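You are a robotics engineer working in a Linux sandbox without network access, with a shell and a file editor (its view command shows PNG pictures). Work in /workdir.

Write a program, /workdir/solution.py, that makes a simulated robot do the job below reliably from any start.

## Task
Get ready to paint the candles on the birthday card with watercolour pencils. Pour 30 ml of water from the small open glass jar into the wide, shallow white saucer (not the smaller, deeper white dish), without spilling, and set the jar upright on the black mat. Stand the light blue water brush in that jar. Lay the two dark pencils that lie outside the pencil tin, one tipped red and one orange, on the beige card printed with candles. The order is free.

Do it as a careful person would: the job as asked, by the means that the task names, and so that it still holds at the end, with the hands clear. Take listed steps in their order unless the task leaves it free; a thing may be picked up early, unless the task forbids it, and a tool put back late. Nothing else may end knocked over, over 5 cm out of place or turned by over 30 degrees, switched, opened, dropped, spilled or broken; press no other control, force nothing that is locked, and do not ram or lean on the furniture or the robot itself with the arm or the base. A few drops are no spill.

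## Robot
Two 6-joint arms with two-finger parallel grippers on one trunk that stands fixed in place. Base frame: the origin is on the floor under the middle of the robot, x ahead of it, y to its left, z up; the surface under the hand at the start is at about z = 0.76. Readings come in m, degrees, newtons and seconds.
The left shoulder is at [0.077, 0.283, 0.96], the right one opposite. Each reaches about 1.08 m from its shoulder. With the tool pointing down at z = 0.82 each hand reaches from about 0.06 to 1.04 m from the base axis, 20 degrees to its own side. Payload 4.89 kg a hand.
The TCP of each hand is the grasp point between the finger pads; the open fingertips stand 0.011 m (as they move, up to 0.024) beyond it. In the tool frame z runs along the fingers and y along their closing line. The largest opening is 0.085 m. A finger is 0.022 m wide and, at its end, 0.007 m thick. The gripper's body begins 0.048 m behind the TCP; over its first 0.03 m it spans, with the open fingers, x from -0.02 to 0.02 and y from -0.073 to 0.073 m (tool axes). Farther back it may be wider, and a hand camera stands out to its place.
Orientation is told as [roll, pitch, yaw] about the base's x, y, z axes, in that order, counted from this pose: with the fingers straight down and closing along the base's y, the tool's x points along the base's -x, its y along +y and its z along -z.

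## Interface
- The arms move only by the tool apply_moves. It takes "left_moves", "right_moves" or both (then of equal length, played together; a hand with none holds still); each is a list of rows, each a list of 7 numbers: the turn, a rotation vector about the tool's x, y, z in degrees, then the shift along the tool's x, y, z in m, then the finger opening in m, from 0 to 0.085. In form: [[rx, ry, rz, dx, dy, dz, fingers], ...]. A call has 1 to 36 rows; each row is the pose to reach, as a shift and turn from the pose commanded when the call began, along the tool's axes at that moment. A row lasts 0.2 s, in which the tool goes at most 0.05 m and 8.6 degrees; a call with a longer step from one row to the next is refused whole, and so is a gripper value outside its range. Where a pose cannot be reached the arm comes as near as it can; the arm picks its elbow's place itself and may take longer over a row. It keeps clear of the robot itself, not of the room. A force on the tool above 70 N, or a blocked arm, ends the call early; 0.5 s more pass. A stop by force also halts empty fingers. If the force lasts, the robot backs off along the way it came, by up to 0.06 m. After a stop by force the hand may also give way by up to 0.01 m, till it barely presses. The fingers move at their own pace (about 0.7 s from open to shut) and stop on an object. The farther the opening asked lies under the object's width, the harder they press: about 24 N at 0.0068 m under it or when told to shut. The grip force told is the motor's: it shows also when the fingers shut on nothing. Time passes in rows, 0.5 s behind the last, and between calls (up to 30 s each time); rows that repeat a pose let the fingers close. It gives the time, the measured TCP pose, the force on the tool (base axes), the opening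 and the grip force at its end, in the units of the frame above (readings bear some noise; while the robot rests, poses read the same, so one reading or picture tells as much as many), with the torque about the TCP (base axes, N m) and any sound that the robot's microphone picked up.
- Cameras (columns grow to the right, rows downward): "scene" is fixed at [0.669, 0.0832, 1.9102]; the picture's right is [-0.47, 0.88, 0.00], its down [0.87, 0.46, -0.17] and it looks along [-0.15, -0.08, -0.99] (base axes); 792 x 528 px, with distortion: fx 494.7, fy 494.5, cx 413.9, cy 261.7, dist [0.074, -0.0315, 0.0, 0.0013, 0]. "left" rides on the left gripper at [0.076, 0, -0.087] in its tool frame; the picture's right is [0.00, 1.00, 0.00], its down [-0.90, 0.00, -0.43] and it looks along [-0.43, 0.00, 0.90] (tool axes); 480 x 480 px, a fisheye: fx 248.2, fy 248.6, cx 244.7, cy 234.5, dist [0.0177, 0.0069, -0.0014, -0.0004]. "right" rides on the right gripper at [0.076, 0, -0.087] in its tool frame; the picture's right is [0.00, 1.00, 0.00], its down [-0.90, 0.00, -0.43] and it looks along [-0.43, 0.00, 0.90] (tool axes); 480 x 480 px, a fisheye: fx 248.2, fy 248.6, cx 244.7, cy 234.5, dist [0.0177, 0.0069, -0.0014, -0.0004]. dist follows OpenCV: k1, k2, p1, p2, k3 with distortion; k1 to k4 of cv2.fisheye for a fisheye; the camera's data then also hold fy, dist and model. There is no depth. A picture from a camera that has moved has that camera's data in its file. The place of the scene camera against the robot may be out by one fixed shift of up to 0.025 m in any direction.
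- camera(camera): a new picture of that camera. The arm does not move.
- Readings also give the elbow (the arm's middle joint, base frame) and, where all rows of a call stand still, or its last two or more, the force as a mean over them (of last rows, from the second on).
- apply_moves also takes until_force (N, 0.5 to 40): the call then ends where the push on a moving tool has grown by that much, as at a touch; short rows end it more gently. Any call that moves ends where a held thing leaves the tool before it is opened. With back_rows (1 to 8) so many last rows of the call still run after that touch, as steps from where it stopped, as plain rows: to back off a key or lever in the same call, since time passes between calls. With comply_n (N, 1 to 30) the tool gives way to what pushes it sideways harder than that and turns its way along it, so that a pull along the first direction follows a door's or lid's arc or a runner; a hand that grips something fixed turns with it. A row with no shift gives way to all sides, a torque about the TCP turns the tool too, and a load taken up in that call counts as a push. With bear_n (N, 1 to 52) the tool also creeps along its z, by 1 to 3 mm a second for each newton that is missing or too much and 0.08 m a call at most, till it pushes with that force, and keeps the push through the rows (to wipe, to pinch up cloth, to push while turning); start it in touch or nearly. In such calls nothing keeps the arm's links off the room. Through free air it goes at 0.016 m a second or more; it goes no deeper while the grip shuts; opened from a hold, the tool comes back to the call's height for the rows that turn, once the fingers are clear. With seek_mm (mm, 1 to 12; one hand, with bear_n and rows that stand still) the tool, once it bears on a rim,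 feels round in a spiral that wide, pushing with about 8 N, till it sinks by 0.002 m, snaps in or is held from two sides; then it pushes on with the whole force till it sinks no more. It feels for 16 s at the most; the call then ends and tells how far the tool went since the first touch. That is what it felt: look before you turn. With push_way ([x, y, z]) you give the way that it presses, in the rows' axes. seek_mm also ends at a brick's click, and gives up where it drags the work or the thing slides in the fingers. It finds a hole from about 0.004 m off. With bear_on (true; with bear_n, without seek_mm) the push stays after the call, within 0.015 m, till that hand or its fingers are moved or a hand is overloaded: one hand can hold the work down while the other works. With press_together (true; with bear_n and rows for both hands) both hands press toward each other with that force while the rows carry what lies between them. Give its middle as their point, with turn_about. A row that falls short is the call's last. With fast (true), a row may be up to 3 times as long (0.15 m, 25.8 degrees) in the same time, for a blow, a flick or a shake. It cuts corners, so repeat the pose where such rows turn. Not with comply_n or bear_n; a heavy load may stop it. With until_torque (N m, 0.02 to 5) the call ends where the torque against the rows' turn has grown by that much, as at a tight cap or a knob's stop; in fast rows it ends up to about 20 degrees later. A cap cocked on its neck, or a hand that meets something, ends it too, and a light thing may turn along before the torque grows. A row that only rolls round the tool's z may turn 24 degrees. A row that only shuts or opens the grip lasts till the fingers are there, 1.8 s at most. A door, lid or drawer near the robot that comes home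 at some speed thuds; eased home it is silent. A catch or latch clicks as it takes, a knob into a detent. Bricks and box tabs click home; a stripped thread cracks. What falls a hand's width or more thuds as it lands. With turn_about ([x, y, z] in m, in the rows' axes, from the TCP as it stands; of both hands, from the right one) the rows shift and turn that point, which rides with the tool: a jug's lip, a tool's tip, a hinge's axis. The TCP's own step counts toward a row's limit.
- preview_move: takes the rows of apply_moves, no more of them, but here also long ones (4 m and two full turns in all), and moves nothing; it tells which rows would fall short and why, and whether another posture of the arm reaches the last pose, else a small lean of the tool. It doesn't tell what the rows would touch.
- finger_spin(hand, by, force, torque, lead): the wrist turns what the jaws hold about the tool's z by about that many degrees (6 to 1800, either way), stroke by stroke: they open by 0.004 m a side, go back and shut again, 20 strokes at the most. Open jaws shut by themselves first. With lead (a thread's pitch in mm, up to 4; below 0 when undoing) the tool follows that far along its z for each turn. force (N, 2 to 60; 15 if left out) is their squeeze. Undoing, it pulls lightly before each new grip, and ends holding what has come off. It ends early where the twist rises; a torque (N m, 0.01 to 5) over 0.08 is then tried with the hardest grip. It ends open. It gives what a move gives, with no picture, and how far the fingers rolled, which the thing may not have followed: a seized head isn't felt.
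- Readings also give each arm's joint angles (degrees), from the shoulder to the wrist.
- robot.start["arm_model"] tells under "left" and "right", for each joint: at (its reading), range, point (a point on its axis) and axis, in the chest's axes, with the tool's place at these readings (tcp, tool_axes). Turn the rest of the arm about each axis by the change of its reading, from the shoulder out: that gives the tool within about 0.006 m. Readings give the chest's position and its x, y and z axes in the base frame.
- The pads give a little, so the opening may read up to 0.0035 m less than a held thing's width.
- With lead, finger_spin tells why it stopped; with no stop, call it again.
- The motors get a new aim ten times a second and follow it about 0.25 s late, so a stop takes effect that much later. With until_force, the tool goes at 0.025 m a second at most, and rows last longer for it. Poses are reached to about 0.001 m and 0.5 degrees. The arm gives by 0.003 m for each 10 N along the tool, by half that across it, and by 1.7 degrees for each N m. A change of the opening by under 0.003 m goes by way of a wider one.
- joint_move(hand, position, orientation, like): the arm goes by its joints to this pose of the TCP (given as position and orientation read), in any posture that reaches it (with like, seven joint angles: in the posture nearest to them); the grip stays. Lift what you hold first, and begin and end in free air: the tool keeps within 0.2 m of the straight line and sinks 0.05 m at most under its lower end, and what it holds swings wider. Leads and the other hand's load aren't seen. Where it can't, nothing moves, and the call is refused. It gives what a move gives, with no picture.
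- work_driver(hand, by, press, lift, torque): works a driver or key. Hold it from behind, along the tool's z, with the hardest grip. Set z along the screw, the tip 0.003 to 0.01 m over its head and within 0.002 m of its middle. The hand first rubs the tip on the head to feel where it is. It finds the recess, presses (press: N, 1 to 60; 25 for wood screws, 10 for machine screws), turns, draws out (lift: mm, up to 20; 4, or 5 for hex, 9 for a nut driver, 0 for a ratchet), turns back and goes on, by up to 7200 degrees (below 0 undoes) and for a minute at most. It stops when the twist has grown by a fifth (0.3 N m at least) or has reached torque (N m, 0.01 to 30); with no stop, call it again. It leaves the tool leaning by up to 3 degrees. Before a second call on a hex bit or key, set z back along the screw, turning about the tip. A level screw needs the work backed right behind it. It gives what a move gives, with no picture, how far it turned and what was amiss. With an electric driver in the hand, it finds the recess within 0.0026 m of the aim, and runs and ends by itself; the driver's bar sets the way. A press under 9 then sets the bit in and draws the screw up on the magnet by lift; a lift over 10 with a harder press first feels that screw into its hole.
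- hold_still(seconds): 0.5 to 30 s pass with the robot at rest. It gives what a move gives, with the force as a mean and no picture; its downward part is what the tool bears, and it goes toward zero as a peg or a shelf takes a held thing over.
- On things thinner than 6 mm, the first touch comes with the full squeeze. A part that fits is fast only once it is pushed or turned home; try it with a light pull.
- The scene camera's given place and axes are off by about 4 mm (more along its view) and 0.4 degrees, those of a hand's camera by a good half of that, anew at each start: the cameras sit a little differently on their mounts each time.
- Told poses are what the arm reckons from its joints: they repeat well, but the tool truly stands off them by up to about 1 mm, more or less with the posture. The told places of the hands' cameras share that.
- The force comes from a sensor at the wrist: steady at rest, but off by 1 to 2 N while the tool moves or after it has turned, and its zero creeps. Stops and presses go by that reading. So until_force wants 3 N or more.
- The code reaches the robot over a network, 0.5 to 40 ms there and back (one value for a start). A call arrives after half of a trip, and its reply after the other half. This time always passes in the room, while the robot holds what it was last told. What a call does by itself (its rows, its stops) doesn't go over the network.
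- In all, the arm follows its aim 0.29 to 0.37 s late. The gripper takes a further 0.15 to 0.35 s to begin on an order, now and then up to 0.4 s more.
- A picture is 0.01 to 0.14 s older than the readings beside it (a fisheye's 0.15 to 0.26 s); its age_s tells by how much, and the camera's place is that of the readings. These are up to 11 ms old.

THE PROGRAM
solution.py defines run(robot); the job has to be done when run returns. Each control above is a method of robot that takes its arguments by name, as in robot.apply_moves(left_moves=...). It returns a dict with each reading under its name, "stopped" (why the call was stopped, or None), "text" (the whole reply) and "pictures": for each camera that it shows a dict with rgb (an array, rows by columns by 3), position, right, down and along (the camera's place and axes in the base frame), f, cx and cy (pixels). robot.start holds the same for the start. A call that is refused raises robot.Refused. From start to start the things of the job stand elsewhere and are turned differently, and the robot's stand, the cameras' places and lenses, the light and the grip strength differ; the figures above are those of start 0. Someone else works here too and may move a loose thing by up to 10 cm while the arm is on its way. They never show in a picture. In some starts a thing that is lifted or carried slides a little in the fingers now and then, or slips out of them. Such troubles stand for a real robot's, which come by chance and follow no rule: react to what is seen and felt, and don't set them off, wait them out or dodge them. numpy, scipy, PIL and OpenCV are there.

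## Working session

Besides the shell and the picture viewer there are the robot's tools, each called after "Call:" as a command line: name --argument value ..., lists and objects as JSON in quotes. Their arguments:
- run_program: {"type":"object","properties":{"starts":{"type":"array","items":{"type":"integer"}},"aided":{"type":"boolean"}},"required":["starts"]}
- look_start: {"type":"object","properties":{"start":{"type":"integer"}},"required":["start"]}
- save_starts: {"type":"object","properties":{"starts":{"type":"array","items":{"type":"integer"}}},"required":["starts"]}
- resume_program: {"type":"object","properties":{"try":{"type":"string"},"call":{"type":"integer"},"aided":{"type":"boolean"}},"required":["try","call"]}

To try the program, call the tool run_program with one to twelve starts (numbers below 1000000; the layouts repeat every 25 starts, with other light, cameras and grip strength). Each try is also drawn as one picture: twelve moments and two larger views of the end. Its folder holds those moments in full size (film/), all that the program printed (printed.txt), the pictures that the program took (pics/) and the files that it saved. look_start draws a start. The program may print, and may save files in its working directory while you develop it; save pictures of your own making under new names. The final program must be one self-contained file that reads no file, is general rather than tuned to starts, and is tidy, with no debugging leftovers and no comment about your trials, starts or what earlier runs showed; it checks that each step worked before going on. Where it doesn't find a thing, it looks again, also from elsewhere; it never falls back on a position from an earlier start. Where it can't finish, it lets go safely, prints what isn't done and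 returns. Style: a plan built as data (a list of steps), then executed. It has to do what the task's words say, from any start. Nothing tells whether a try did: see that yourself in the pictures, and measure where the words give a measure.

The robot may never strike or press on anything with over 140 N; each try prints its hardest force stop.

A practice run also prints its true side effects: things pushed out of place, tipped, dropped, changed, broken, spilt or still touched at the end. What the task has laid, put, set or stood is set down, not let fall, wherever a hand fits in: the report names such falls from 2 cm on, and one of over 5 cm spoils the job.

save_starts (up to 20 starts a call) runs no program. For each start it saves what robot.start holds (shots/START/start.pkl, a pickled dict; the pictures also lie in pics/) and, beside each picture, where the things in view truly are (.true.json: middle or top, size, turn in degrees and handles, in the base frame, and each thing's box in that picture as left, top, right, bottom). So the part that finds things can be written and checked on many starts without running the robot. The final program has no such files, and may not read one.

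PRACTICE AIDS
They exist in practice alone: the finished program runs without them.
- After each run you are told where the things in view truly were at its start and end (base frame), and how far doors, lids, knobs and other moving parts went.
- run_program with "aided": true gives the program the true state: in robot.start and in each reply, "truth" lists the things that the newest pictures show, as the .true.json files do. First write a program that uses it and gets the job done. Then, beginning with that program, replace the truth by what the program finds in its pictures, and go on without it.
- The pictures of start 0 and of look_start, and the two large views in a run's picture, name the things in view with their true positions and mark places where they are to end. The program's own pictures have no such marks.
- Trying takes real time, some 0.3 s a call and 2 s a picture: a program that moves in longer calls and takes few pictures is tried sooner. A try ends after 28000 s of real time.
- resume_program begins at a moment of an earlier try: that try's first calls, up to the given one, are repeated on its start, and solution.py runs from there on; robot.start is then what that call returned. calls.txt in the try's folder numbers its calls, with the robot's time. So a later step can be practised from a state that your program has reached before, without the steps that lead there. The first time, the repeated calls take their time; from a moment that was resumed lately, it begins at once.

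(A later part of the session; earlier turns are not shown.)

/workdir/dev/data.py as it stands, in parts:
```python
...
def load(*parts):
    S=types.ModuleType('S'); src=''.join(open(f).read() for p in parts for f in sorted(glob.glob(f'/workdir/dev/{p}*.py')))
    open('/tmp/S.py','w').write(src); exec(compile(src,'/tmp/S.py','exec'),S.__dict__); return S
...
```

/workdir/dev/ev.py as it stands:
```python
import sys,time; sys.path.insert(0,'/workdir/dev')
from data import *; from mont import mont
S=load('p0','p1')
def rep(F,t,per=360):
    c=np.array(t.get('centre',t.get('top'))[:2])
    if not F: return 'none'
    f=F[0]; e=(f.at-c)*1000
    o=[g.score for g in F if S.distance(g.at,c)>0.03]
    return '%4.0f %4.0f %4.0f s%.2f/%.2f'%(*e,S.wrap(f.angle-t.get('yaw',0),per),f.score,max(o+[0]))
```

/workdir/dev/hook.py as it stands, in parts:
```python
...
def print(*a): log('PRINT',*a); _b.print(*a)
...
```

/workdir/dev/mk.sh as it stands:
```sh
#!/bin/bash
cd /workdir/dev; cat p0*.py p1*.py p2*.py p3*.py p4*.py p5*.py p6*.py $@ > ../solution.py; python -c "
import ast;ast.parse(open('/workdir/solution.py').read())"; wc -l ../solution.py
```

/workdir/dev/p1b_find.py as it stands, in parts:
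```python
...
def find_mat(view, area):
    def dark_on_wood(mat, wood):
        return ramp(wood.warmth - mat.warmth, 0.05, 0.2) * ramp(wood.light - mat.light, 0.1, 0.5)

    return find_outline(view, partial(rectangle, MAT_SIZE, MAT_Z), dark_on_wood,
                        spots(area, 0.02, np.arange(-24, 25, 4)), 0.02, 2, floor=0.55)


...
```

```bash
cd /workdir; sed -n 960,1400p solution.py
```

```text
def pouring(saucer, yaw, tilt):
    """The jar's pose with its lip over the saucer's middle and its foot just clear of the rim."""
    lip = point(saucer, JAR_CARRY_Z + JAR_HEIGHT * np.cos(np.radians(tilt)))
    return Pose(lip - turn(yaw, tilt) @ [JAR_RADIUS, 0, JAR_HEIGHT], yaw, tilt)


def pour_options(arm, saucer):
    yaws = [(abs(swing) / 60, arm.facing(saucer) + swing) for swing in range(-60, 61, 15)]
    return [(cost + arm.strain(*(jar_hand(pouring(saucer, yaw, tilt), POUR_PITCH) for tilt in (0, 30, 58))), yaw)
            for cost, yaw in yaws]


def stand_options(arm, xy, pitch, yaws=range(-60, 61, 5)):
    """Costs of the yaws at which the arm might take or leave an upright jar at xy."""
    grasps = [jar_hand(Pose(point(xy, MAT_Z), yaw, 0), pitch) for yaw in yaws]
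    return [(arm.strain(grasp, raised(grasp, JAR_HOVER)) + abs(grasp.yaw - arm.facing(xy)) / 60, grasp.yaw)
            for grasp in grasps]


def plan_jar_grasp(desk, to_pour, jar):
    """Where no grasp will do to pour with, this is one to fetch the jar nearer with."""
    options = []
    for arm, pitch in product(desk.arms, (POUR_PITCH, -32, -38, STEEPEST_PITCH)):
        spots = [min(stand_options(arm, spot, pitch))[0] + rank / 3 for rank, spot in enumerate(desk.spots[:5])]
        onward = min(spots + [4]) + (POUR_PITCH - pitch) / 20
        if to_pour:
            onward += min(min(pour_options(arm, desk.known["saucer"].at))[0], 6) if pitch == POUR_PITCH else 6
        for cost, yaw in stand_options(arm, jar.at, pitch):
            cost += sum(10 * ramp(abs(wrap(yaw - lug, 180)), 65, 20) for lug in desk.lug_yaws)
            cost += min((ramp(abs(wrap(yaw - clear, 180)), 0, 20) for clear in desk.clear_yaws), default=0)
            options.append((cost + onward, (arm, jar_hand(Pose(point(jar.at, MAT_Z), yaw, 0), pitch))))
    return cheapest(options, "reach the jar")


def take_jar(desk, to_pour):
    """Grips the jar, if possible by its bare glass. Two wire lugs stand out from its neck; they are
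    felt as a touch on the way down or as too wide a grip, and the hand then tries another side."""
    plan = partial(plan_jar_grasp, desk, to_pour)
    for _ in range(4):
        arm, grasp = desk.approach("jar", plan, [0.15, 0.09])
        arm.move(raised(grasp, JAR_HOVER - 0.003))
        touched = arm.feel(grasp)
        if touched:
            arm.move(raised(arm.pose, 0.002))
        if arm.grip(0) < 0.066:
            raise Trouble("the fingers missed the jar")
        clean = not touched and arm.gap < 2 * JAR_RADIUS + 0.002
        (desk.clear_yaws if clean else desk.lug_yaws).append(grasp.yaw)
        other_side = plan(desk.known["jar"])[1].yaw
        if clean or any(abs(wrap(other_side - lug, 180)) < 30 for lug in desk.lug_yaws):
            desk.hold = JarHold(arm, firm=clean and grasp.pitch == POUR_PITCH)
            return
        release(arm, OPEN, JAR_HOVER)
    raise Trouble("the fingers meet the jar's lugs from every side")


def set_jar_down(desk):
    """Stands the jar on a clear spot of the mat or, failing that, back where it was taken from."""
    desk.choose_spots()
    if not desk.hold:
        take_jar(desk, to_pour=False)
    hold, arm, taken = desk.hold, desk.hold.arm, []
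    for spot in [*desk.spots, hold.grasp.at[:2]]:
        cost, yaw = min(stand_options(arm, spot, hold.seat.pitch))
        if cost == np.inf or any(distance(spot, other) < 0.08 for other in taken):
            continue
        hold.carry(spot, yaw)
        arm.feel(arm.pose._replace(at=point(arm.pose.at, MAT_Z + JAR_GRIP - 0.005)), pace=0.002)
        if hold.pose.at[2] < MAT_Z + 0.006 or not hold.firm:
            release_jar(desk)
            return
        taken.append(spot)
    raise Trouble("no spot on the mat is clear for the jar")


def release_jar(desk):
    hold, desk.hold = desk.hold, None
    swing = hold.arm.pose.yaw - hold.grasp.yaw
    desk.lug_yaws, desk.clear_yaws = ([yaw + swing for yaw in yaws] for yaws in (desk.lug_yaws, desk.clear_yaws))
    desk.known["jar"] = Sighting(hold.pose.at[:2], 0.0, 0.0)
    release(hold.arm, OPEN, JAR_HOVER)


def tip_jar(desk, saucer, yaw):
    """Tips the jar, ever more slowly, to the tilt at which it keeps all but the missing water."""
    hold, (amounts, tilts) = desk.hold, np.transpose(JAR_KEEPS)
    water = min(desk.kept + desk.poured + POUR_SCATTER, JAR_ML) if desk.poured else JAR_ML
    target = np.interp(water - POUR_ML, amounts, tilts)
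    for _ in range(14):
        missing = target - hold.pose.pitch
        if missing < 0.6 or not hold.firm:
            break
        stride = missing if missing < 6 else min(missing / 2, 15)
        hold.move(pouring(saucer, yaw, hold.pose.pitch + stride), pace=0.005, spin=stride / 8)
        if stride == missing and hold.pose.pitch < target + 1:
            desk.robot.hold_still(seconds=3)
            hold.check()
        desk.kept = min(desk.kept, np.interp(-hold.pose.pitch, -tilts, amounts))
    for tilt, spin in zip(hold.pose.pitch * np.array([0.9, 0.65, 0.33, 0]), (1, 2, 3, 3)):
        hold.move(pouring(saucer, yaw, tilt), pace=0.005, spin=spin)


def pour_water(desk):
    desk.where("saucer")
    take_jar(desk, to_pour=True)
    hold = desk.hold
    for _ in range(3):
        saucer = desk.known["saucer"]
        cost, yaw = min(pour_options(hold.arm, saucer.at))
        if cost == np.inf or not hold.firm:
            break
        view = hold.carry(saucer.at - 0.01 * heading(yaw), yaw, while_firm=True)
        seen = hold.firm and saucer_past_jar(view, hold.pose, around(saucer.at, 0.12))
        if not seen:
            break
        desk.known["saucer"] = seen[0]
        if distance(seen[0].at, saucer.at) < 0.009:
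            tip_jar(desk, saucer.at, yaw)
            break
    set_jar_down(desk)


def water_is_poured(desk):
    saucer, view = desk.inspect("saucer")
    desk.poured = np.interp(pool_radius(view, saucer), *np.transpose(SAUCER_HOLDS))
    return desk.poured > POUR_ML - POUR_TOLERANCE


def jar_is_on_mat(desk):
    jar, _ = desk.inspect("jar")
    card, _ = desk.inspect("card", height=0.96)
    return inside(jar.at, desk.known["mat"], MAT_SIZE, JAR_RADIUS) and not inside(jar.at, card, CARD_SIZE, -JAR_RADIUS)


# ----------------------------------------------------------------------------- brush and pencils

BRUSH_LIFT = 0.065          # clears the jar
BRUSH_SLOPE = 40            # of the brush as it rests on the jar's floor and rim
BRUSH_JUT = 0.092           # from the jar's axis to the bristles of the brush in it
BRUSH_GIRTH = 0.015         # of its barrel between the fingers
BRUSH_SEAT = 0.0195         # from the TCP to the axis of the held brush
PENCIL_LIFT = 0.036         # clears all that lies on the table but the jar
LANES = (0.02, -0.02, 0.045, -0.045)    # for pencils, beside the card's middle line; the best first


def fingertips_at(tips):
    """The hand's pose when the lowest edges of its nearly shut fingertips are at this pose."""
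    lift = 0.011 * abs(np.sin(np.radians(tips.pitch)))
    return tips._replace(at=tips.at + [0, 0, lift] + FINGERTIP * turn(tips.yaw, tips.pitch)[:, 2])


def brush_room(desk, at, yaw):
    """How far a hand stays from the brush that stands in the jar."""
    if desk.lean is None:
        return np.inf
    parts = [ahead_of(desk.known["jar"].at, desk.lean, out) for out in (BRUSH_JUT / 2, BRUSH_JUT)]
    return np.minimum(*(clearance(part, ahead_of(at, yaw, HEAD_AHEAD), yaw, HEAD_SIZE) for part in parts))


def meets_jar(desk, pose):
    """Whether a hand that is down at the table would touch the jar or the brush in it."""
    knuckles = pose.at + 0.02 * turn(pose.yaw, pose.pitch)[:, 2]
    return (clearance(desk.known["jar"].at, knuckles, pose.yaw, HAND_SIZE) < JAR_RADIUS + 0.01
            or brush_room(desk, knuckles, pose.yaw) < 0.012)


def ensure_held(arm, width):
    if not max(width - 0.004, arm.opening + 0.0015) < arm.gap < width + 0.0025:
        raise Trouble("the fingers do not hold what they should")


def release(arm, opening, rise):
    arm.grip(opening)
    arm.move(arm.within_reach(raised(arm.pose, rise)), pace=0.02)


def pinch(desk, name, plan, width, squeeze, lift):
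    """Picks a thin thing up with the fingertips, after moving the jar aside if that is too close.
    Returns the arm and the pose at which it took hold."""
    for landmark in ("jar", "card"):
        desk.where(landmark)
    arm, grasp = desk.approach(name, partial(plan, desk), [0.13, 0.05])
    if meets_jar(desk, grasp) and desk.lean is None:
        set_jar_down(desk)
        arm, grasp = desk.approach(name, partial(plan, desk), [0.13, 0.05])
    if meets_jar(desk, grasp):
        raise Trouble(f"the jar stands too close to the {name}")
    arm.move(raised(grasp, 0.05), width + 0.016)
    arm.grip(width + 0.016)
    if arm.feel(raised(grasp, 0.003), pace=0.004):
        desk.blocked.append(grasp.at)
        raise Trouble(f"something lies in the way to the {name}")
    arm.move(grasp)
    arm.grip(squeeze)
    ensure_held(arm, width)
    arm.move(raised(grasp, lift), pace=0.015)
    ensure_held(arm, width)
    return arm, grasp


def brush_hand(butt, yaw, slope):
    """The hand's pose that puts the held brush's butt there."""
    return Pose(butt + turn(yaw, -slope) @ [BRUSH_HOLD, 0, BRUSH_SEAT], yaw, -slope)


def brush_way_in(jar, yaw):
    """The hand's poses with the brush over the jar, inside it, and leaning on its floor and rim."""
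    butts = [(-0.011, JAR_HEIGHT + 0.018, BRUSH_SLOPE / 2), (-0.011, JAR_FLOOR + 0.022, BRUSH_SLOPE),
             (-0.0265, JAR_FLOOR + 0.005, BRUSH_SLOPE)]
    return [brush_hand(point(ahead_of(jar.at, yaw, ahead), MAT_Z + up), yaw, slope) for ahead, up, slope in butts]


def lean_options(desk, arm, grasp):
    """Costs of the headings in which the brush could lean out of the jar. It is best not carried
    across the jar, and does not hang over the card."""
    jar, options = desk.known["jar"], []
    for lean in arm.facing(jar.at) + np.arange(-135, 136, 15):
        across_jar = ramp(abs(wrap(lean - bearing(grasp.at[:2] - jar.at))), 30, 150)
        over_card = ramp(abs(wrap(lean - bearing(desk.known["card"].at - jar.at))), 70, 0)
        cost = arm.strain(*brush_way_in(jar, lean)) + abs(lean - grasp.yaw) / 600 + across_jar + over_card
        options.append((cost, lean))
    return options


def plan_brush_grasp(desk, brush):
    butt = point(ahead_of(brush.at, brush.angle, -BRUSH_LENGTH / 2), desk.surface(brush.at) + BRUSH_WIDTH / 2)
    options = []
    for arm, flip in product(desk.arms, (-360, 0, 360)):
        grasp = brush_hand(butt, brush.angle + flip, 0)
        cost = arm.strain(grasp, raised(grasp, BRUSH_LIFT)) + distance(arm.base[:2], brush.at)
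        options.append((cost + min(lean_options(desk, arm, grasp))[0], (arm, grasp)))
    return cheapest(options, "take the brush to the jar")


def stand_brush(desk):
    arm, grasp = pinch(desk, "brush", plan_brush_grasp, BRUSH_GIRTH, 0.007, BRUSH_LIFT)
    del desk.known["brush"]
    for _ in range(3):
        jar, desk.lean = desk.known["jar"], cheapest(lean_options(desk, arm, grasp), "reach the jar")
        over, inside_jar, resting = brush_way_in(jar, desk.lean)
        arm.move(over, pace=0.02)
        ensure_held(arm, BRUSH_GIRTH)
        seen = desk.sight("jar", [arm.look()])
        if not seen:
            break
        if distance(seen.at, jar.at) < 0.006:
            if not arm.feel(inside_jar):
                arm.feel(resting, pace=0.002)
            arm.grip(0.02)
            arm.grip(0.045)
            arm.move(arm.within_reach(arm.pose._replace(at=arm.pose.at - 0.07 * arm.axes[:, 2])), pace=0.02)
            return
    arm.move(raised(grasp, BRUSH_LIFT), pace=0.02)
    raise Trouble("the jar is no longer under the brush")


def brush_is_in_jar(desk):
    jar, view = desk.inspect("jar", height=0.96)
    if not brush_stands_in(view, jar):
        desk.lean = None
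    return desk.lean is not None


def lay_options(desk, arm, grasp, overhang):
    """Costs of the poses at which a pencil could be let go on the card; its middle lies overhang
    ahead of the fingertips."""
    card, options = desk.known["card"], []
    for (rank, aside), flip in product(enumerate(LANES), (-180, 0, 180)):
        lane, yaw = ahead_of(card.at, card.angle + 90, aside), card.angle + flip
        pose = fingertips_at(Pose(point(ahead_of(lane, yaw, -overhang), CARD_Z + 0.0025), yaw, grasp.pitch))
        free = all(abs((lane - other.at) @ heading(other.angle + 90)) > 0.028 for other in desk.laid)
        if free and not meets_jar(desk, pose):
            options.append((rank / 4 + arm.strain(pose, raised(pose, 0.05)) + abs(yaw - grasp.yaw) / 300, pose))
    return options


def plan_pencil_grasp(desk, pencil):
    """Takes the pencil by its middle unless something is in the way there."""
    options, z = [], desk.surface(pencil.at) + 0.0005
    for arm, flip, pitch, overhang in product(desk.arms, (-360, -180, 0, 180, 360), (0, -15, -30),
                                              (0, -0.035, 0.035, -0.065, 0.065)):
        yaw = pencil.angle + flip
        grasp = fingertips_at(Pose(point(ahead_of(pencil.at, yaw, -overhang), z), yaw, pitch))
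        cost = arm.strain(grasp, raised(grasp, 0.05)) + distance(arm.base[:2], pencil.at)
        cost += 50 * abs(overhang) - pitch / 15 + sum(5 for at in desk.blocked if distance(at, grasp.at) < 0.02)
        if cost < np.inf and not meets_jar(desk, grasp):
            options += [(cost + onward, (arm, grasp)) for onward, _ in lay_options(desk, arm, grasp, overhang)]
    return cheapest(options, "take the pencil to the card")


def way_round(desk, arm, goal, overhang):
    """The corners of a short way for a held pencil. It keeps hand and pencil off jar and brush, and
    as far as it can leads over flat ground, where a pencil that slips is easily picked up again."""
    start, end = (np.r_[pose.at[:2], pose.yaw] for pose in (arm.pose, goal))
    scatter = np.random.default_rng(0).uniform(-1, 1, (20000, 4, 3)) * [0.3, 0.3, (end - start)[2] / 3]
    corners = np.linspace(start, end, 4) + scatter * np.array([0, 1, 1, 0])[:, None]
    ways = np.column_stack([np.interp(np.arange(31) / 10, range(4), row) for row in np.eye(4)]) @ corners
    yaws, legs = ways[..., 2], np.linalg.norm(np.gradient(ways * [1, 1, 0.001], axis=1), axis=-1)
    obstacles = [(desk.known["jar"], 0.06, 1000), (desk.known["jar"], 0.12, 20), (desk.known["tin"], 0.12, 40),
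                 (desk.known.get("saucer"), 0.07, 40), (desk.known.get("brush"), 0.08, 100),
                 *((pencil, 0.035, 100) for pencil in desk.laid)]
    toll = 1 + 1000 * np.maximum(0.03 - brush_room(desk, ways, yaws), 0)
    for thing, radius, weight in filter(lambda obstacle: obstacle[0], obstacles):
        gaps = clearance(thing.at, ahead_of(ways, yaws, overhang), yaws, (PENCIL_LENGTH, 0))
        toll = toll + weight * np.maximum(radius - gaps, 0)
    for way in ways[np.argsort((legs * toll).sum(1))[:200]]:
        poses = [Pose(point(place, arm.pose.at[2]), place[2], goal.pitch) for place in way]
        if arm.strain(*poses) < np.inf:
            return poses[10::10]
    raise Trouble("no way to carry the pencil to the card")


def carry_pencil(desk, arm, overhang):
    """Takes the held pencil to the card, wherever that is now, and lowers it."""
    for _ in range(3):
        card, goal = desk.known["card"], cheapest(lay_options(desk, arm, arm.pose, overhang), "reach the card")
        for pose in way_round(desk, arm, goal, overhang):
            arm.move(pose, pace=0.03)
            ensure_held(arm, PENCIL_WIDTH)
        seen = find_card(arm.look(), around(card.at, 0.12), least=0.25)
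        if not seen or distance(seen[0].at, card.at) < 0.012:
            break
        desk.known["card"] = seen[0]
    arm.feel(goal)
    ensure_held(arm, PENCIL_WIDTH)


def lay_pencil(desk):
    arm, grasp = pinch(desk, "pencil", plan_pencil_grasp, PENCIL_WIDTH, 0.0, PENCIL_LIFT)
    overhang = (desk.known["pencil"].at - arm.fingertips[:2]) @ heading(grasp.yaw)
    try:
        carry_pencil(desk, arm, overhang)
    finally:
        desk.known["pencil"] = Sighting(ahead_of(arm.fingertips, arm.pose.yaw, overhang), wrap(arm.pose.yaw), 0.0)
        desk.left_at.append(desk.known["pencil"])
    release(arm, PENCIL_WIDTH + 0.016, 0.04)
    desk.laid.append(desk.known["pencil"])
    desk.next_pencil()


def spot_has_room(desk):
    return "pencil" not in desk.known or not desk.crowds_spot(desk.known["pencil"])


def pencils_on_card(desk):
    card, view = desk.inspect("card", height=0.96)
    desk.laid = [pencil for pencil in find_pencils(view, around(card.at, 0.1))
                 if pencil.score > 0.5 and desk.on_card(pencil)]
    return len(desk.laid)


# -------------------------------------------------------------------------------------- the plan

ATTEMPTS = 6


def make_plan():
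    look = Step("find the mat and a clear spot on it", Desk.survey, lambda desk: bool(desk.spots), [])
    room = Step("begin with any pencil that lies close to that spot", lay_pencil, spot_has_room, [look])
    pour = Step("pour 30 ml of water from the jar into the saucer", pour_water, water_is_poured, [look])
    jar = Step("set the jar upright on the mat", set_jar_down, jar_is_on_mat, [look])
    brush = Step("stand the water brush in the jar", stand_brush, brush_is_in_jar, [jar])
    first = Step("lay one pencil on the card", lay_pencil, lambda desk: pencils_on_card(desk) >= 1, [look])
    both = Step("lay both pencils on the card", lay_pencil, lambda desk: pencils_on_card(desk) >= 2, [first])
    # A step that comes a second time is only checked, unless its work has been disturbed.
    return [look, room, pour, jar, brush, first, both, brush]


def rescue_jar(desk):
    """Rights a jar that is still in the fingers and takes it back to the mat."""
    if desk.hold and desk.hold.arm.grip(0) > 0.06:
        desk.hold.firm = False
        desk.hold.check()
        set_jar_down(desk)


def let_go(desk):
    """Sets down whatever a hand still holds and lifts the open hand clear."""
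    for arm in desk.arms:
        if arm.opening == OPEN:
            continue
        if arm.grip(arm.opening) > arm.opening + 0.003:
            arm.feel(fingertips_at(arm.pose._replace(at=point(arm.fingertips, TABLE_Z))))
            if desk.hold:
                release_jar(desk)
            else:
                release(arm, min(arm.gap + 0.016, OPEN), 0.06)
        else:
            release(arm, arm.opening, 0.06)
        desk.hold = None
        arm.grip(OPEN)


def attempt(desk, work, remedies=(rescue_jar, let_go)):
    """Returns what work(desk) does; after trouble it makes the hands safe and returns None."""
    try:
        return work(desk)
    except (Trouble, desk.robot.Refused) as trouble:
        print(f"Trouble: {trouble}")
    for remedy in remedies:
        attempt(desk, remedy, remedies=())
    return None


def achieve(desk, step):
    """Repeats a step's action until its check passes."""
    for _ in range(ATTEMPTS):
        if attempt(desk, step.check):
            return True
        attempt(desk, step.action)
    return bool(attempt(desk, step.check))


def execute(plan, desk):
    """Works through the plan. Returns the steps that could not be done."""
    undone = []
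    for step in plan:
        if step not in undone and (any(need in undone for need in step.needs) or not achieve(desk, step)):
            undone.append(step)
    return undone


def run(robot):
    desk = Desk(robot)
    undone = execute(make_plan(), desk)
    attempt(desk, lambda desk: desk.use(None))
    for step in undone:
        print(f"Not done: {step.goal}")
    if not undone:
        print(f"Done; about {desk.poured:.0f} ml poured.")
```

```bash
cd /workdir; sed -i 's/0.02, 2, floor=0.55)/0.02, 2, floor=0.5)/' dev/p1b_find.py; dev/mk.sh; cp solution.py dev/final_042.py; python -m pyflakes solution.py 2>&1 | head
```

```text
1391 ../solution.py
python3.13: No module named pyflakes
```

Call:
run_program --starts '[1001,12012,13013,14014,15015,16016]'

```text
start 1001: the program ran to its end; ended at 255 s after 167 calls; force stops 0; side effects: none; picture: runs/042_start1001/film.png
truly, at the start (base frame, m): water jar middle [1.002, 0.062, 0.788], turned -106.0 degrees; mixing saucer middle [0.677, -0.128, 0.768], turned -91.0 degrees; craft mat top [0.838, 0.287, 0.762], turned -90.0 degrees; water brush middle [0.712, 0.223, 0.769], turned -84.0 degrees; scarlet pencil middle [0.415, 0.183, 0.763], turned -76.0 degrees; birthday card middle [0.85, 0.235, 0.763], its own corners [[0.731, 0.284, 0.763], [0.757, 0.146, 0.763], [0.969, 0.186, 0.763], [0.943, 0.323, 0.763]], 100% lying open; orange pencil middle [0.531, -0.062, 0.763], turned -38.0 degrees; sponge middle [0.66, -0.27, 0.776]; brush cap middle [0.65, -0.007, 0.768], turned 10.0 degrees; small spray bottle trigger middle [0.791, -0.48, 0.94], turned to -0.0 degrees (shut 0.0, open 20.0); paint rag middle [0.665, -0.435, 0.762], its own corners [[0.595, -0.373, 0.76], [0.594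, -0.38, 0.762], [0.598, -0.379, 0.764], [0.602, -0.375, 0.765]], 27% lying open; lemon pencil middle [0.738, 0.514, 0.769], turned -119.0 degrees; yellow pencil middle [0.745, 0.51, 0.769], turned -119.0 degrees
truly, at the end (base frame, m): water jar middle [0.68, 0.354, 0.788], turned -93.0 degrees; mixing saucer middle [0.677, -0.128, 0.768], turned -91.0 degrees; craft mat top [0.838, 0.287, 0.762], turned -90.0 degrees; water brush middle [0.677, 0.325, 0.819], turned 75.0 degrees; scarlet pencil middle [0.845, 0.254, 0.767], turned 11.0 degrees; birthday card middle [0.85, 0.235, 0.763], its own corners [[0.731, 0.284, 0.763], [0.757, 0.146, 0.763], [0.969, 0.186, 0.763], [0.943, 0.323, 0.763]], 100% lying open; orange pencil middle [0.854, 0.214, 0.767], turned 11.0 degrees; paint rag middle [0.665, -0.435, 0.762], its own corners [[0.595, -0.373, 0.76], [0.594, -0.38, 0.762], [0.598, -0.379, 0.764], [0.602, -0.375, 0.765]], 27% lying open; small spray bottle trigger middle [0.791, -0.48, 0.94], turned to -0.0 degrees (shut 0.0, open 20.0)
truly, parts that move: small spray bottle trigger turns from 0 (shut) to 20 (open) degrees: -0 at the start, -0 to -0 on the way, -0 at the end; heat tool switch slides from 0 (shut) to 12 (open) mm: 0 at the start, 0 to 0 on the way, 0 at the end
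Done; about 28 ml poured.

start 12012: the program ran to its end; ended at 270 s after 168 calls; force stops 0; side effects: none; picture: runs/042_start12012/film.png
truly, at the start (base frame, m): water jar middle [0.976, -0.027, 0.788], turned 79.0 degrees; mixing saucer middle [0.625, -0.24, 0.768], turned -90.0 degrees; craft mat top [0.788, 0.187, 0.762], turned -90.0 degrees; water brush middle [0.662, 0.123, 0.769], turned -82.0 degrees; scarlet pencil middle [0.455, 0.367, 0.763], turned 16.0 degrees; birthday card middle [0.8, 0.135, 0.763], its own corners [[0.681, 0.184, 0.763], [0.707, 0.046, 0.763], [0.919, 0.086, 0.763], [0.893, 0.223, 0.763]], 100% lying open; orange pencil middle [0.46, 0.089, 0.763], turned 82.0 degrees; brush cap middle [0.6, -0.107, 0.768], turned 10.0 degrees; lemon pencil middle [0.688, 0.414, 0.769], turned -119.0 degrees; yellow pencil middle [0.695, 0.41, 0.769], turned -119.0 degrees; cherry pencil middle [0.717, 0.397, 0.769], turned -119.0 degrees; magenta pencil middle [0.724, 0.393, 0.769], turned -119.0 degrees; crimson pencil middle [0.731, 0.39, 0.769], turned -119.0 degrees; violet pencil middle [0.738, 0.385, 0.769], turned -119.0 degrees; indigo pencil middle [0.745, 0.381, 0.769], turned -119.0 degrees; cobalt pencil middle [0.754, 0.379, 0.769], turned -119.0 degrees
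truly, at the end (base frame, m): water jar middle [0.623, 0.249, 0.788], turned 101.0 degrees; mixing saucer middle [0.625, -0.24, 0.768], turned -90.0 degrees; craft mat top [0.788, 0.188, 0.762], turned -90.0 degrees; water brush middle [0.619, 0.22, 0.82], turned 90.0 degrees; scarlet pencil middle [0.795, 0.154, 0.767], turned 11.0 degrees; birthday card middle [0.8, 0.135, 0.763], its own corners [[0.681, 0.184, 0.763], [0.707, 0.046, 0.763], [0.919, 0.086, 0.763], [0.893, 0.223, 0.763]], 100% lying open; orange pencil middle [0.801, 0.113, 0.767], turned 11.0 degrees; paint rag middle [0.615, -0.535, 0.762], its own corners [[0.545, -0.473, 0.76], [0.544, -0.48, 0.762], [0.548, -0.479, 0.764], [0.552, -0.475, 0.765]], 27% lying open; small spray bottle trigger middle [0.741, -0.58, 0.94], turned to -0.0 degrees (shut 0.0, open 20.0); sponge middle [0.61, -0.37, 0.776]; lemon pencil middle [0.688, 0.414, 0.769], turned -119.0 degrees; pencil tin lid middle [0.675, 0.665, 0.763], turned -86.0 degrees; yellow pencil middle [0.695, 0.41, 0.769], turned -119.0 degrees
truly, parts that move: small spray bottle trigger turns from 0 (shut) to 20 (open) degrees: -0 at the start, -0 to -0 on the way, -0 at the end; heat tool switch slides from 0 (shut) to 12 (open) mm: 0 at the start, 0 to 0 on the way, 0 at the end
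Done; about 34 ml poured.

start 13013: the program ran to its end; ended at 270 s after 173 calls; force stops 0; side effects: none; picture: runs/042_start13013/film.png
truly, at the start (base frame, m): water jar middle [0.972, -0.1, 0.788], turned -16.0 degrees; mixing saucer middle [0.725, -0.29, 0.768], turned -90.0 degrees; craft mat top [0.888, 0.137, 0.762], turned -90.0 degrees; water brush middle [0.762, 0.072, 0.769], turned -91.0 degrees; scarlet pencil middle [0.474, 0.273, 0.763], turned -7.0 degrees; birthday card middle [0.9, 0.085, 0.763], its own corners [[0.781, 0.133, 0.763], [0.807, -0.004, 0.763], [1.019, 0.036, 0.763], [0.993, 0.173, 0.763]], 100% lying open; orange pencil middle [0.618, -0.27, 0.763], turned -108.0 degrees; sponge middle [0.71, -0.42, 0.776]; small spray bottle trigger middle [0.841, -0.63, 0.94], turned to -0.0 degrees (shut 0.0, open 20.0); brush cap middle [0.7, -0.157, 0.768], turned 10.0 degrees; paint rag middle [0.715, -0.585, 0.762], its own corners [[0.645, -0.523, 0.76], [0.644, -0.53, 0.762], [0.648, -0.529, 0.764], [0.651, -0.525, 0.765]], 27% lying open; heat tool switch middle [0.96, -0.382, 0.81], slid to 0.0 (shut 0.0, open 0.012); lemon pencil middle [0.788, 0.364, 0.769], turned -119.0 degrees; yellow pencil middle [0.795, 0.359, 0.769], turned -119.0 degrees; small spray bottle middle [0.87, -0.64, 0.872], turned -20.0 degrees; heat tool middle [0.946, -0.379, 0.783], turned -10.0 degrees
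truly, at the end (base frame, m): water jar middle [0.724, 0.197, 0.788], turned 5.0 degrees; mixing saucer middle [0.725, -0.29, 0.768], turned -90.0 degrees; craft mat top [0.888, 0.137, 0.762], turned -90.0 degrees; water brush middle [0.719, 0.168, 0.82], turned 83.0 degrees; scarlet pencil middle [0.898, 0.104, 0.767], turned 11.0 degrees; birthday card middle [0.9, 0.085, 0.763], its own corners [[0.781, 0.133, 0.763], [0.807, -0.004, 0.763], [1.019, 0.036, 0.763], [0.993, 0.173, 0.763]], 100% lying open; orange pencil middle [0.902, 0.066, 0.767], turned 11.0 degrees; sponge middle [0.71, -0.42, 0.776]
truly, parts that move: small spray bottle trigger turns from 0 (shut) to 20 (open) degrees: -0 at the start, -0 to -0 on the way, -0 at the end; heat tool switch slides from 0 (shut) to 12 (open) mm: 0 at the start, 0 to 0 on the way, 0 at the end
Done; about 28 ml poured.

start 14014: the program ran to its end; ended at 264 s after 168 calls; force stops 0; side effects: none; picture: runs/042_start14014/film.png
truly, at the start (base frame, m): water jar middle [0.978, 0.002, 0.788], turned -88.0 degrees; mixing saucer middle [0.638, -0.24, 0.768], turned 74.0 degrees; craft mat top [0.788, 0.188, 0.762], turned -90.0 degrees; water brush middle [0.662, 0.123, 0.769], turned -82.0 degrees; scarlet pencil middle [0.407, 0.346, 0.763], turned 172.0 degrees; birthday card middle [0.8, 0.135, 0.763], its own corners [[0.681, 0.184, 0.763], [0.707, 0.046, 0.763], [0.919, 0.086, 0.763], [0.893, 0.223, 0.763]], 100% lying open; orange pencil middle [0.479, 0.107, 0.763], turned 142.0 degrees; yellow pencil middle [0.695, 0.41, 0.769], turned -119.0 degrees; cherry pencil middle [0.717, 0.397, 0.769], turned -119.0 degrees; magenta pencil middle [0.724, 0.393, 0.769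], turned -119.0 degrees; lemon pencil middle [0.688, 0.414, 0.769], turned -119.0 degrees; crimson pencil middle [0.731, 0.39, 0.769], turned -119.0 degrees; violet pencil middle [0.738, 0.385, 0.769], turned -119.0 degrees; indigo pencil middle [0.745, 0.381, 0.769], turned -119.0 degrees; cobalt pencil middle [0.754, 0.379, 0.769], turned -119.0 degrees; navy pencil middle [0.76, 0.373, 0.769], turned -119.0 degrees
truly, at the end (base frame, m): water jar middle [0.622, 0.237, 0.788], turned -68.0 degrees; mixing saucer middle [0.638, -0.24, 0.768], turned 74.0 degrees; craft mat top [0.788, 0.188, 0.762], turned -90.0 degrees; water brush middle [0.619, 0.208, 0.82], turned 84.0 degrees; scarlet pencil middle [0.796, 0.152, 0.767], turned -169.0 degrees; birthday card middle [0.8, 0.135, 0.763], its own corners [[0.681, 0.184, 0.763], [0.707, 0.046, 0.763], [0.919, 0.086, 0.763], [0.893, 0.223, 0.763]], 100% lying open; orange pencil middle [0.802, 0.113, 0.767], turned -169.0 degrees; paint rag middle [0.615, -0.535, 0.762], its own corners [[0.545, -0.473, 0.76], [0.544, -0.48, 0.762], [0.548, -0.479, 0.764], [0.552, -0.475, 0.765]], 27% lying open; small spray bottle trigger middle [0.741, -0.58, 0.94], turned to -0.0 degrees (shut 0.0, open 20.0); sponge middle [0.61, -0.37, 0.776]; lemon pencil middle [0.688, 0.414, 0.769], turned -119.0 degrees; pencil tin lid middle [0.675, 0.665, 0.763], turned -86.0 degrees; yellow pencil middle [0.695, 0.41, 0.769], turned -119.0 degrees
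truly, parts that move: small spray bottle trigger turns from 0 (shut) to 20 (open) degrees: -0 at the start, -0 to -0 on the way, -0 at the end; heat tool switch slides from 0 (shut) to 12 (open) mm: 0 at the start, 0 to 0 on the way, 0 at the end
Done; about 30 ml poured.

start 15015: the program ran to its end; ended at 266 s after 173 calls; force stops 0; side effects: none; picture: runs/042_start15015/film.png
truly, at the start (base frame, m): water jar middle [0.993, -0.106, 0.788], turned -58.0 degrees; mixing saucer middle [0.725, -0.29, 0.768], turned -90.0 degrees; craft mat top [0.888, 0.137, 0.762], turned -90.0 degrees; water brush middle [0.762, 0.072, 0.769], turned -88.0 degrees; scarlet pencil middle [0.435, 0.27, 0.763], turned 70.0 degrees; birthday card middle [0.9, 0.085, 0.763], its own corners [[0.781, 0.133, 0.763], [0.807, -0.004, 0.763], [1.019, 0.036, 0.763], [0.993, 0.173, 0.763]], 100% lying open; orange pencil middle [0.57, -0.092, 0.763], turned 83.0 degrees; brush cap middle [0.7, -0.157, 0.768], turned 10.0 degrees; sponge middle [0.71, -0.42, 0.776]; scrap paper middle [0.841, -0.092, 0.763], its own corners [[0.74, -0.013, 0.763], [0.727, -0.152, 0.763], [0.942, -0.171, 0.763], [0.955, -0.032, 0.763]], 100% lying open; lemon pencil middle [0.788, 0.364, 0.769], turned -119.0 degrees; yellow pencil middle [0.795, 0.359, 0.769], turned -119.0 degrees; cherry pencil middle [0.817, 0.347, 0.769], turned -119.0 degrees
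truly, at the end (base frame, m): water jar middle [0.721, 0.192, 0.788], turned -33.0 degrees; mixing saucer middle [0.725, -0.29, 0.768], turned -90.0 degrees; craft mat top [0.888, 0.137, 0.762], turned -90.0 degrees; water brush middle [0.717, 0.163, 0.82], turned 91.0 degrees; scarlet pencil middle [0.895, 0.103, 0.767], turned 10.0 degrees; birthday card middle [0.9, 0.085, 0.763], its own corners [[0.781, 0.133, 0.763], [0.807, -0.004, 0.763], [1.019, 0.036, 0.763], [0.993, 0.173, 0.763]], 100% lying open; orange pencil middle [0.904, 0.064, 0.767], turned -170.0 degrees; sponge middle [0.71, -0.42, 0.776]
truly, parts that move: heat tool switch slides from 0 (shut) to 12 (open) mm: 0 at the start, 0 to 0 on the way, 0 at the end; small spray bottle trigger turns from 0 (shut) to 20 (open) degrees: -0 at the start, -0 to -0 on the way, -0 at the end
Done; about 29 ml poured.

start 16016: the program ran to its end; ended at 287 s after 171 calls; force stops 0; side effects: none; picture: runs/042_start16016/film.png
truly, at the start (base frame, m): water jar middle [0.948, 0.028, 0.789], turned 118.0 degrees; mixing saucer middle [0.715, -0.243, 0.768], turned -19.0 degrees; craft mat top [0.938, 0.187, 0.762], turned -90.0 degrees; water brush middle [0.812, 0.122, 0.769], turned -95.0 degrees; scarlet pencil middle [0.678, 0.25, 0.763], turned -95.0 degrees; birthday card middle [0.95, 0.135, 0.763], its own corners [[0.831, 0.183, 0.763], [0.857, 0.046, 0.763], [1.069, 0.086, 0.763], [1.043, 0.223, 0.763]], 100% lying open; orange pencil middle [0.478, -0.069, 0.763], turned -95.0 degrees; lemon pencil middle [0.838, 0.414, 0.769], turned -119.0 degrees; yellow pencil middle [0.845, 0.409, 0.769], turned -119.0 degrees; cherry pencil middle [0.867, 0.397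, 0.769], turned -119.0 degrees; magenta pencil middle [0.874, 0.393, 0.769], turned -119.0 degrees; crimson pencil middle [0.881, 0.39, 0.769], turned -119.0 degrees; violet pencil middle [0.888, 0.384, 0.769], turned -119.0 degrees; indigo pencil middle [0.895, 0.381, 0.769], turned -119.0 degrees; cobalt pencil middle [0.904, 0.379, 0.769], turned -119.0 degrees; navy pencil middle [0.91, 0.373, 0.769], turned -119.0 degrees
truly, at the end (base frame, m): water jar middle [0.776, 0.25, 0.788], turned 136.0 degrees; mixing saucer middle [0.715, -0.243, 0.768], turned -19.0 degrees; craft mat top [0.938, 0.187, 0.762], turned -90.0 degrees; water brush middle [0.774, 0.221, 0.82], turned 81.0 degrees; scarlet pencil middle [0.949, 0.154, 0.767], turned -169.0 degrees; birthday card middle [0.95, 0.135, 0.763], its own corners [[0.831, 0.183, 0.763], [0.857, 0.046, 0.763], [1.069, 0.086, 0.763], [1.043, 0.223, 0.763]], 100% lying open; orange pencil middle [0.951, 0.115, 0.767], turned 10.0 degrees
truly, parts that move: heat tool switch slides from 0 (shut) to 12 (open) mm: 0 at the start, 0 to 0 on the way, 0 at the end; small spray bottle trigger turns from 0 (shut) to 20 (open) degrees: -0 at the start, -0 to -0 on the way, -0 at the end
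Done; about 30 ml poured.
```

```bash
cd /workdir; cat dev/plain.py; cat runs/042_start12012/printed.txt; grep -n "hold_still" runs/042_start*/calls.txt | cut -c1-200; ls runs/042_start12012 runs/042_start12012/pics | head -30; python - <<'E'
import json,glob
f=sorted(glob.glob('shots/*/pics/*scene*.true.json'))[:1] or sorted(glob.glob('shots/*/*.true.json'))[:1]
print(f)
d=json.load(open(f[0]))
for t in (d if isinstance(d,list) else d.get('things',d)):
    s=json.dumps(t)
    if 'jar' in s or 'saucer' in s: print(s)
E
```

```text
from ev import *
import json,re,types
def load_run(d):
    calls=[l.split() for l in open(d+'/calls.txt') if l[0].isdigit()]
    F=sorted((f for f in glob.glob(d+'/pics/*.png') if not os.path.basename(f).startswith('000')),key=lambda f:int(os.path.basename(f).split('_')[0]))
    cams=[int(c[0]) for c in calls if c[3]=='camera']; hs=[int(c[0]) for c in calls if c[3]=='hold_still']
    return dict(zip(cams,F)),hs,{int(c[0]):float(c[1]) for c in calls}
def axes(f):
    p=json.load(open(f[:-4]+'.json')); return p,np.array([p['right'],p['down'],p['along']]).T
_C={}
def view(f,gap=0.0853,cal=True):
    d=os.path.dirname(f); side=f.split('_')[-1][:-4]; _,C0=axes(d+f'/000_{side}.png'); p,C=axes(f)
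    Q=C@C0.T@S.TOOL_DOWN; tcp=np.array(p['position'])-Q@[0.076,0,-0.0868]
    wb,off=np.ones(3),np.zeros(3)
    if cal:
        if (d,side) not in _C:
            v=[view(g,cal=False) for g in pics(d[:-5],side)[1:3]]; _C[d,side]=S.colour_gains(v[0]),S.camera_shift(v)
        wb,off=_C[d,side]
    arm=types.SimpleNamespace(gap=gap,measured=lambda:(tcp,Q),camera_offset=off,white_balance=wb)
    return S.View(dict(p,position=np.array(p['position']),rgb=np.ascontiguousarray(cv2.imread(f)[...,::-1])),arm)
LAY={int(m['id'][4:-1]):np.array((m['truth']['craft mat'].get('top') or m['truth']['craft mat']['centre'])[:2]) for m in shots()}
LAY.update({20:np.array([.888,.287]),21:np.array([.788,.187]),22:np.array([.738,.187]),23:np.array([.888,.187]),24:np.array([.838,.287])})
def pics(d,side): return sorted(glob.glob(d+f'/pics/*_{side}.png'),key=lambda f:int(os.path.basename(f).split('_')[0]))
Done; about 34 ml poured.
runs/042_start1001/calls.txt:55:55 91.4 s hold_still
runs/042_start12012/calls.txt:56:56 91.1 s hold_still
runs/042_start13013/calls.txt:52:52 84.6 s hold_still
runs/042_start14014/calls.txt:56:56 90.0 s hold_still
runs/042_start15015/calls.txt:52:52 83.2 s hold_still
runs/042_start16016/calls.txt:75:75 133.6 s hold_still
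runs/042_start12012:
calls.txt
film
film.png
pics
printed.txt
solution.py

runs/042_start12012/pics:
000_left.json
000_left.png
000_right.json
000_right.png
000_scene.json
000_scene.png
004_left.json
004_left.png
006_left.json
006_left.png
009_left.json
009_left.png
013_right.json
013_right.png
015_right.json
015_right.png
018_right.json
018_right.png
021_right.json
021_right.png
023_right.json
['shots/0/pics/000_scene.true.json']
{"name": "water jar", "centre": [0.925, -0.035, 0.788], "size": [0.074, 0.084, 0.052], "yaw": 70.0, "tilt": 0, "foot_top_z": [0.762, 0.815], "box": [290, 410, 328, 451]}
{"name": "mixing saucer", "centre": [0.675, -0.29, 0.768], "size": [0.116, 0.116, 0.017], "yaw": -90.0, "tilt": 0, "foot_top_z": [0.759, 0.777], "box": [244, 249, 295, 299]}
```

View /workdir/runs/042_start12012/film.png

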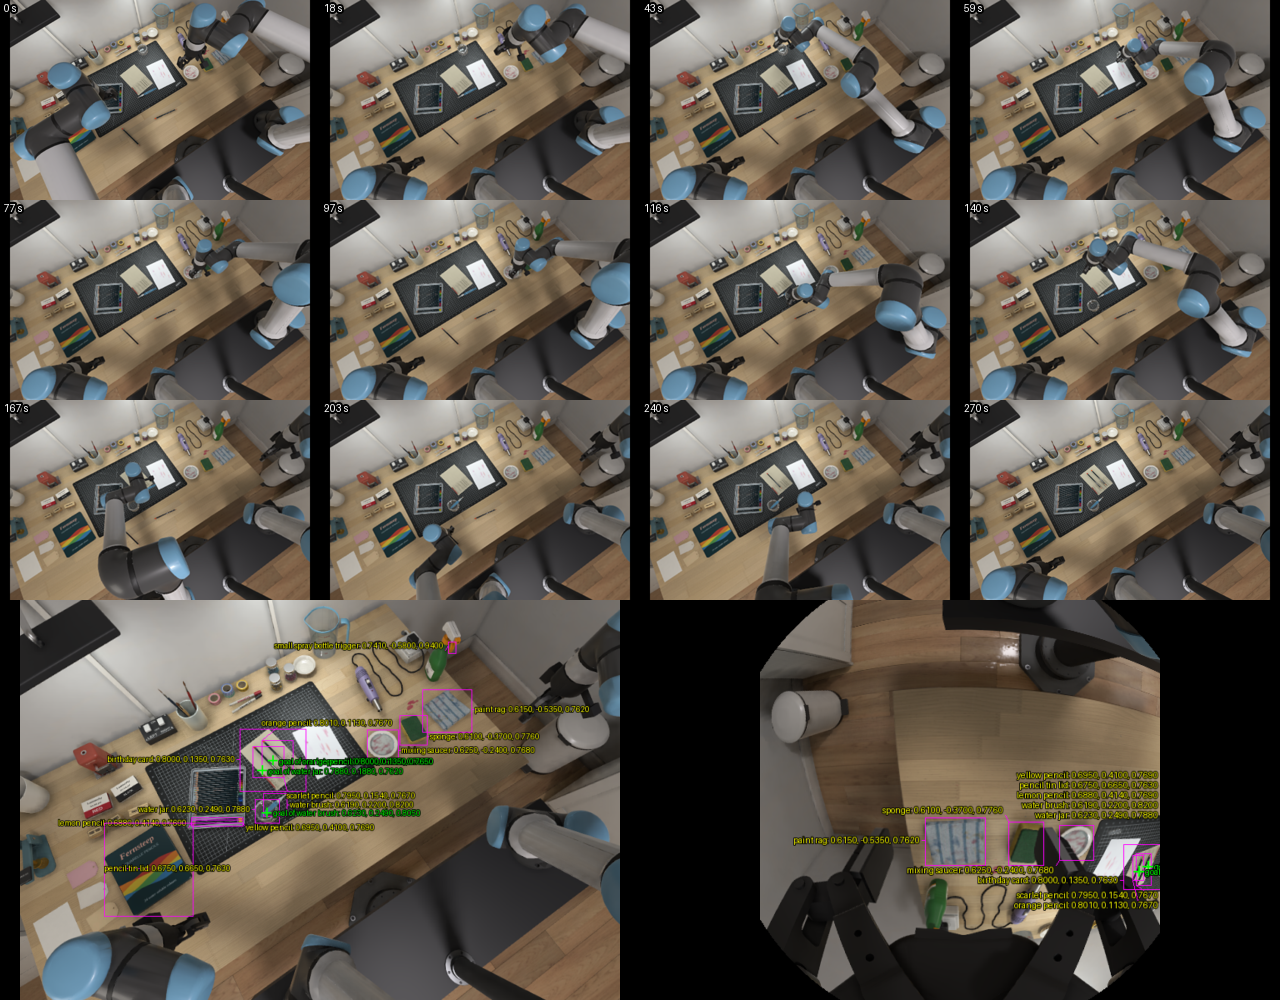

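```bash
cd /workdir; cat dev/stub.py; echo ----; cat dev/t_pour.py | head -60; echo ----; cat dev/t_tilt.py | head -60; echo; sed -n 20,70p runs/042_start12012/calls.txt; ls runs | tail -60
```

```text
def water_in_jar(view,jar): return 70.0
def saucer_past_jar(view,pose,saucer): return Sighting(np.array(TRUTH['mixing saucer']['centre'][:2]),0,1)
class JarWatch:
    def __init__(s,view,pose,foot): s.foot,s.pitch=foot,pose.pitch
    def update(s,view):
        Q=view.tool_axes; y,p=bearing(Q[:,1])-90,bearing([-Q[2,2],Q[2,0]]); T=TRUTH['water jar']
        if p-s.pitch>8 and abs(T['tilt']-(p-s.pitch))>1.2: s.pitch=p-T['tilt']
        f=(np.array(T['centre'])-view.tcp)@turn(y,p-s.pitch)-[0,0,0.026]; f[1]=0
        if distance(f,s.foot)>0.002: s.foot=f
        return s.foot,s.pitch
----
import glob,re,sys,numpy as np
R=[]
for d in sorted(glob.glob('runs/0[12]*')):
    try: L=open(d+'/log.txt').read().split('\n')
    except: continue
    mx=None; seats=[]; arm=''
    for l in L:
        m=re.search(r'hold (\S+) \[(.*)\] tilt (\d+) hand (\S+) gap (\S+) y(\S+)',l)
        if m and (mx is None or float(m[4])>=mx[1]) : mx=(int(m[3]),float(m[4]),float(m[5]),float(m[6]),m[2])
        m=re.search(r'seat \[.*\] p(\S+) r(\S+) m(\S+)',l)
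        if m: seats.append(m[1])
        m=re.search(r'pool (\S+)',l)
        if m and mx:
            r=float(m[1]); ml=np.interp(r,[32,40.8,43,47],[0,23.5,30,41])
            print(d[5:],mx,'pool',r,'ml %.1f'%ml,'resid %.1f'%(ml-30-(mx[1]-49.7)*1.77),seats[:8]); R.append((mx[0],mx[1],ml)); mx=None; seats=[]
R=np.array(R); k=np.abs(R[:,0]-R[:,1])<1.5
p=np.polyfit(R[k,1]-49.7,R[k,2],1); print(p,np.std(R[k,2]-np.polyval(p,R[k,1]-49.7)),k.sum(),len(k))
----
from plain import *
TRUE={49:27,48:28,24:29,46:29,20:30,22:30,21:32,47:33}
ims=[]
for s,ml in TRUE.items():
    d=f'/workdir/runs/029_start{s}'; F,hs,T=load_run(d); h=hs[0]
    seat=S.Seat(np.array([0.002,0,-0.022]),-25.,0.); out=[]
    for n in range(h-17,h+16,2):
        if n not in F: continue
        st,m=S.jar_in_hand(view(F[n],0.073),seat,True); out.append(('*' if n==h+1 else '')+'%.1f'%st.pitch); seat=seat._replace(foot=st.foot)
    print(s,ml,' '.join(out),np.round(st.foot*1000,1),round(st.roll,1))
    ims.append(cv2.resize(cv2.imread(F[h+1])[190:430,120:370],None,fx=1.7,fy=1.7,interpolation=cv2.INTER_CUBIC)); cv2.putText(ims[-1],f'{s}: {ml}',(5,20),0,0.7,(0,255,255),2)
cv2.imwrite('/workdir/v/m.png',np.vstack([np.hstack(ims[:4]),np.hstack(ims[4:])]))

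20 42.8 s camera
21 44.2 s apply_moves
22 48.4 s apply_moves
23 50.6 s apply_moves
24 52.5 s apply_moves
25 52.6 s camera
26 54.2 s apply_moves
27 54.2 s camera
28 55.9 s apply_moves
29 55.9 s camera
30 57.6 s apply_moves
31 57.6 s camera
32 59.3 s apply_moves
33 59.4 s camera
34 61.1 s apply_moves
35 61.1 s camera
36 62.8 s apply_moves
37 62.8 s camera
38 64.5 s apply_moves
39 64.5 s camera
40 66.3 s apply_moves
41 66.4 s camera
42 68.1 s apply_moves
43 68.1 s camera
44 69.8 s apply_moves
45 69.8 s camera
46 73.3 s apply_moves
47 73.4 s camera
48 76.8 s apply_moves
49 76.9 s camera
50 80.3 s apply_moves
51 80.4 s camera
52 83.8 s apply_moves
53 83.9 s camera
54 87.4 s apply_moves
55 87.4 s camera
56 91.1 s hold_still
57 91.1 s camera
58 93.6 s apply_moves
59 93.7 s camera
60 96.5 s apply_moves
61 96.6 s camera
62 99.3 s apply_moves
63 99.3 s camera
64 102.0 s apply_moves
65 102.0 s camera
66 103.7 s apply_moves
67 103.7 s camera
68 105.4 s apply_moves
69 105.5 s camera
70 107.1 s apply_moves
027_start59
027_start60
027_start61
027_start62
027_start63
027_start64
027_start65
027_start67
027_start68
028_start75
028_start76
028_start77
028_start78
028_start79
028_start80
028_start82
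028_start83
028_start84
028_start85
028_start87
028_start88
029_start20
029_start21
029_start22
029_start23
029_start24
029_start45
029_start46
029_start47
029_start48
029_start49
030_start48
031_start47
032_start20
033_start21
034_start22
035_start24
036_start46
037_start49
038_start47
039_start49
040_start47
041_start100
041_start1001
041_start10010
041_start11011
041_start2002
041_start3003
041_start4004
041_start5005
041_start6006
041_start7007
041_start8008
041_start9009
042_start1001
042_start12012
042_start13013
042_start14014
042_start15015
042_start16016
```

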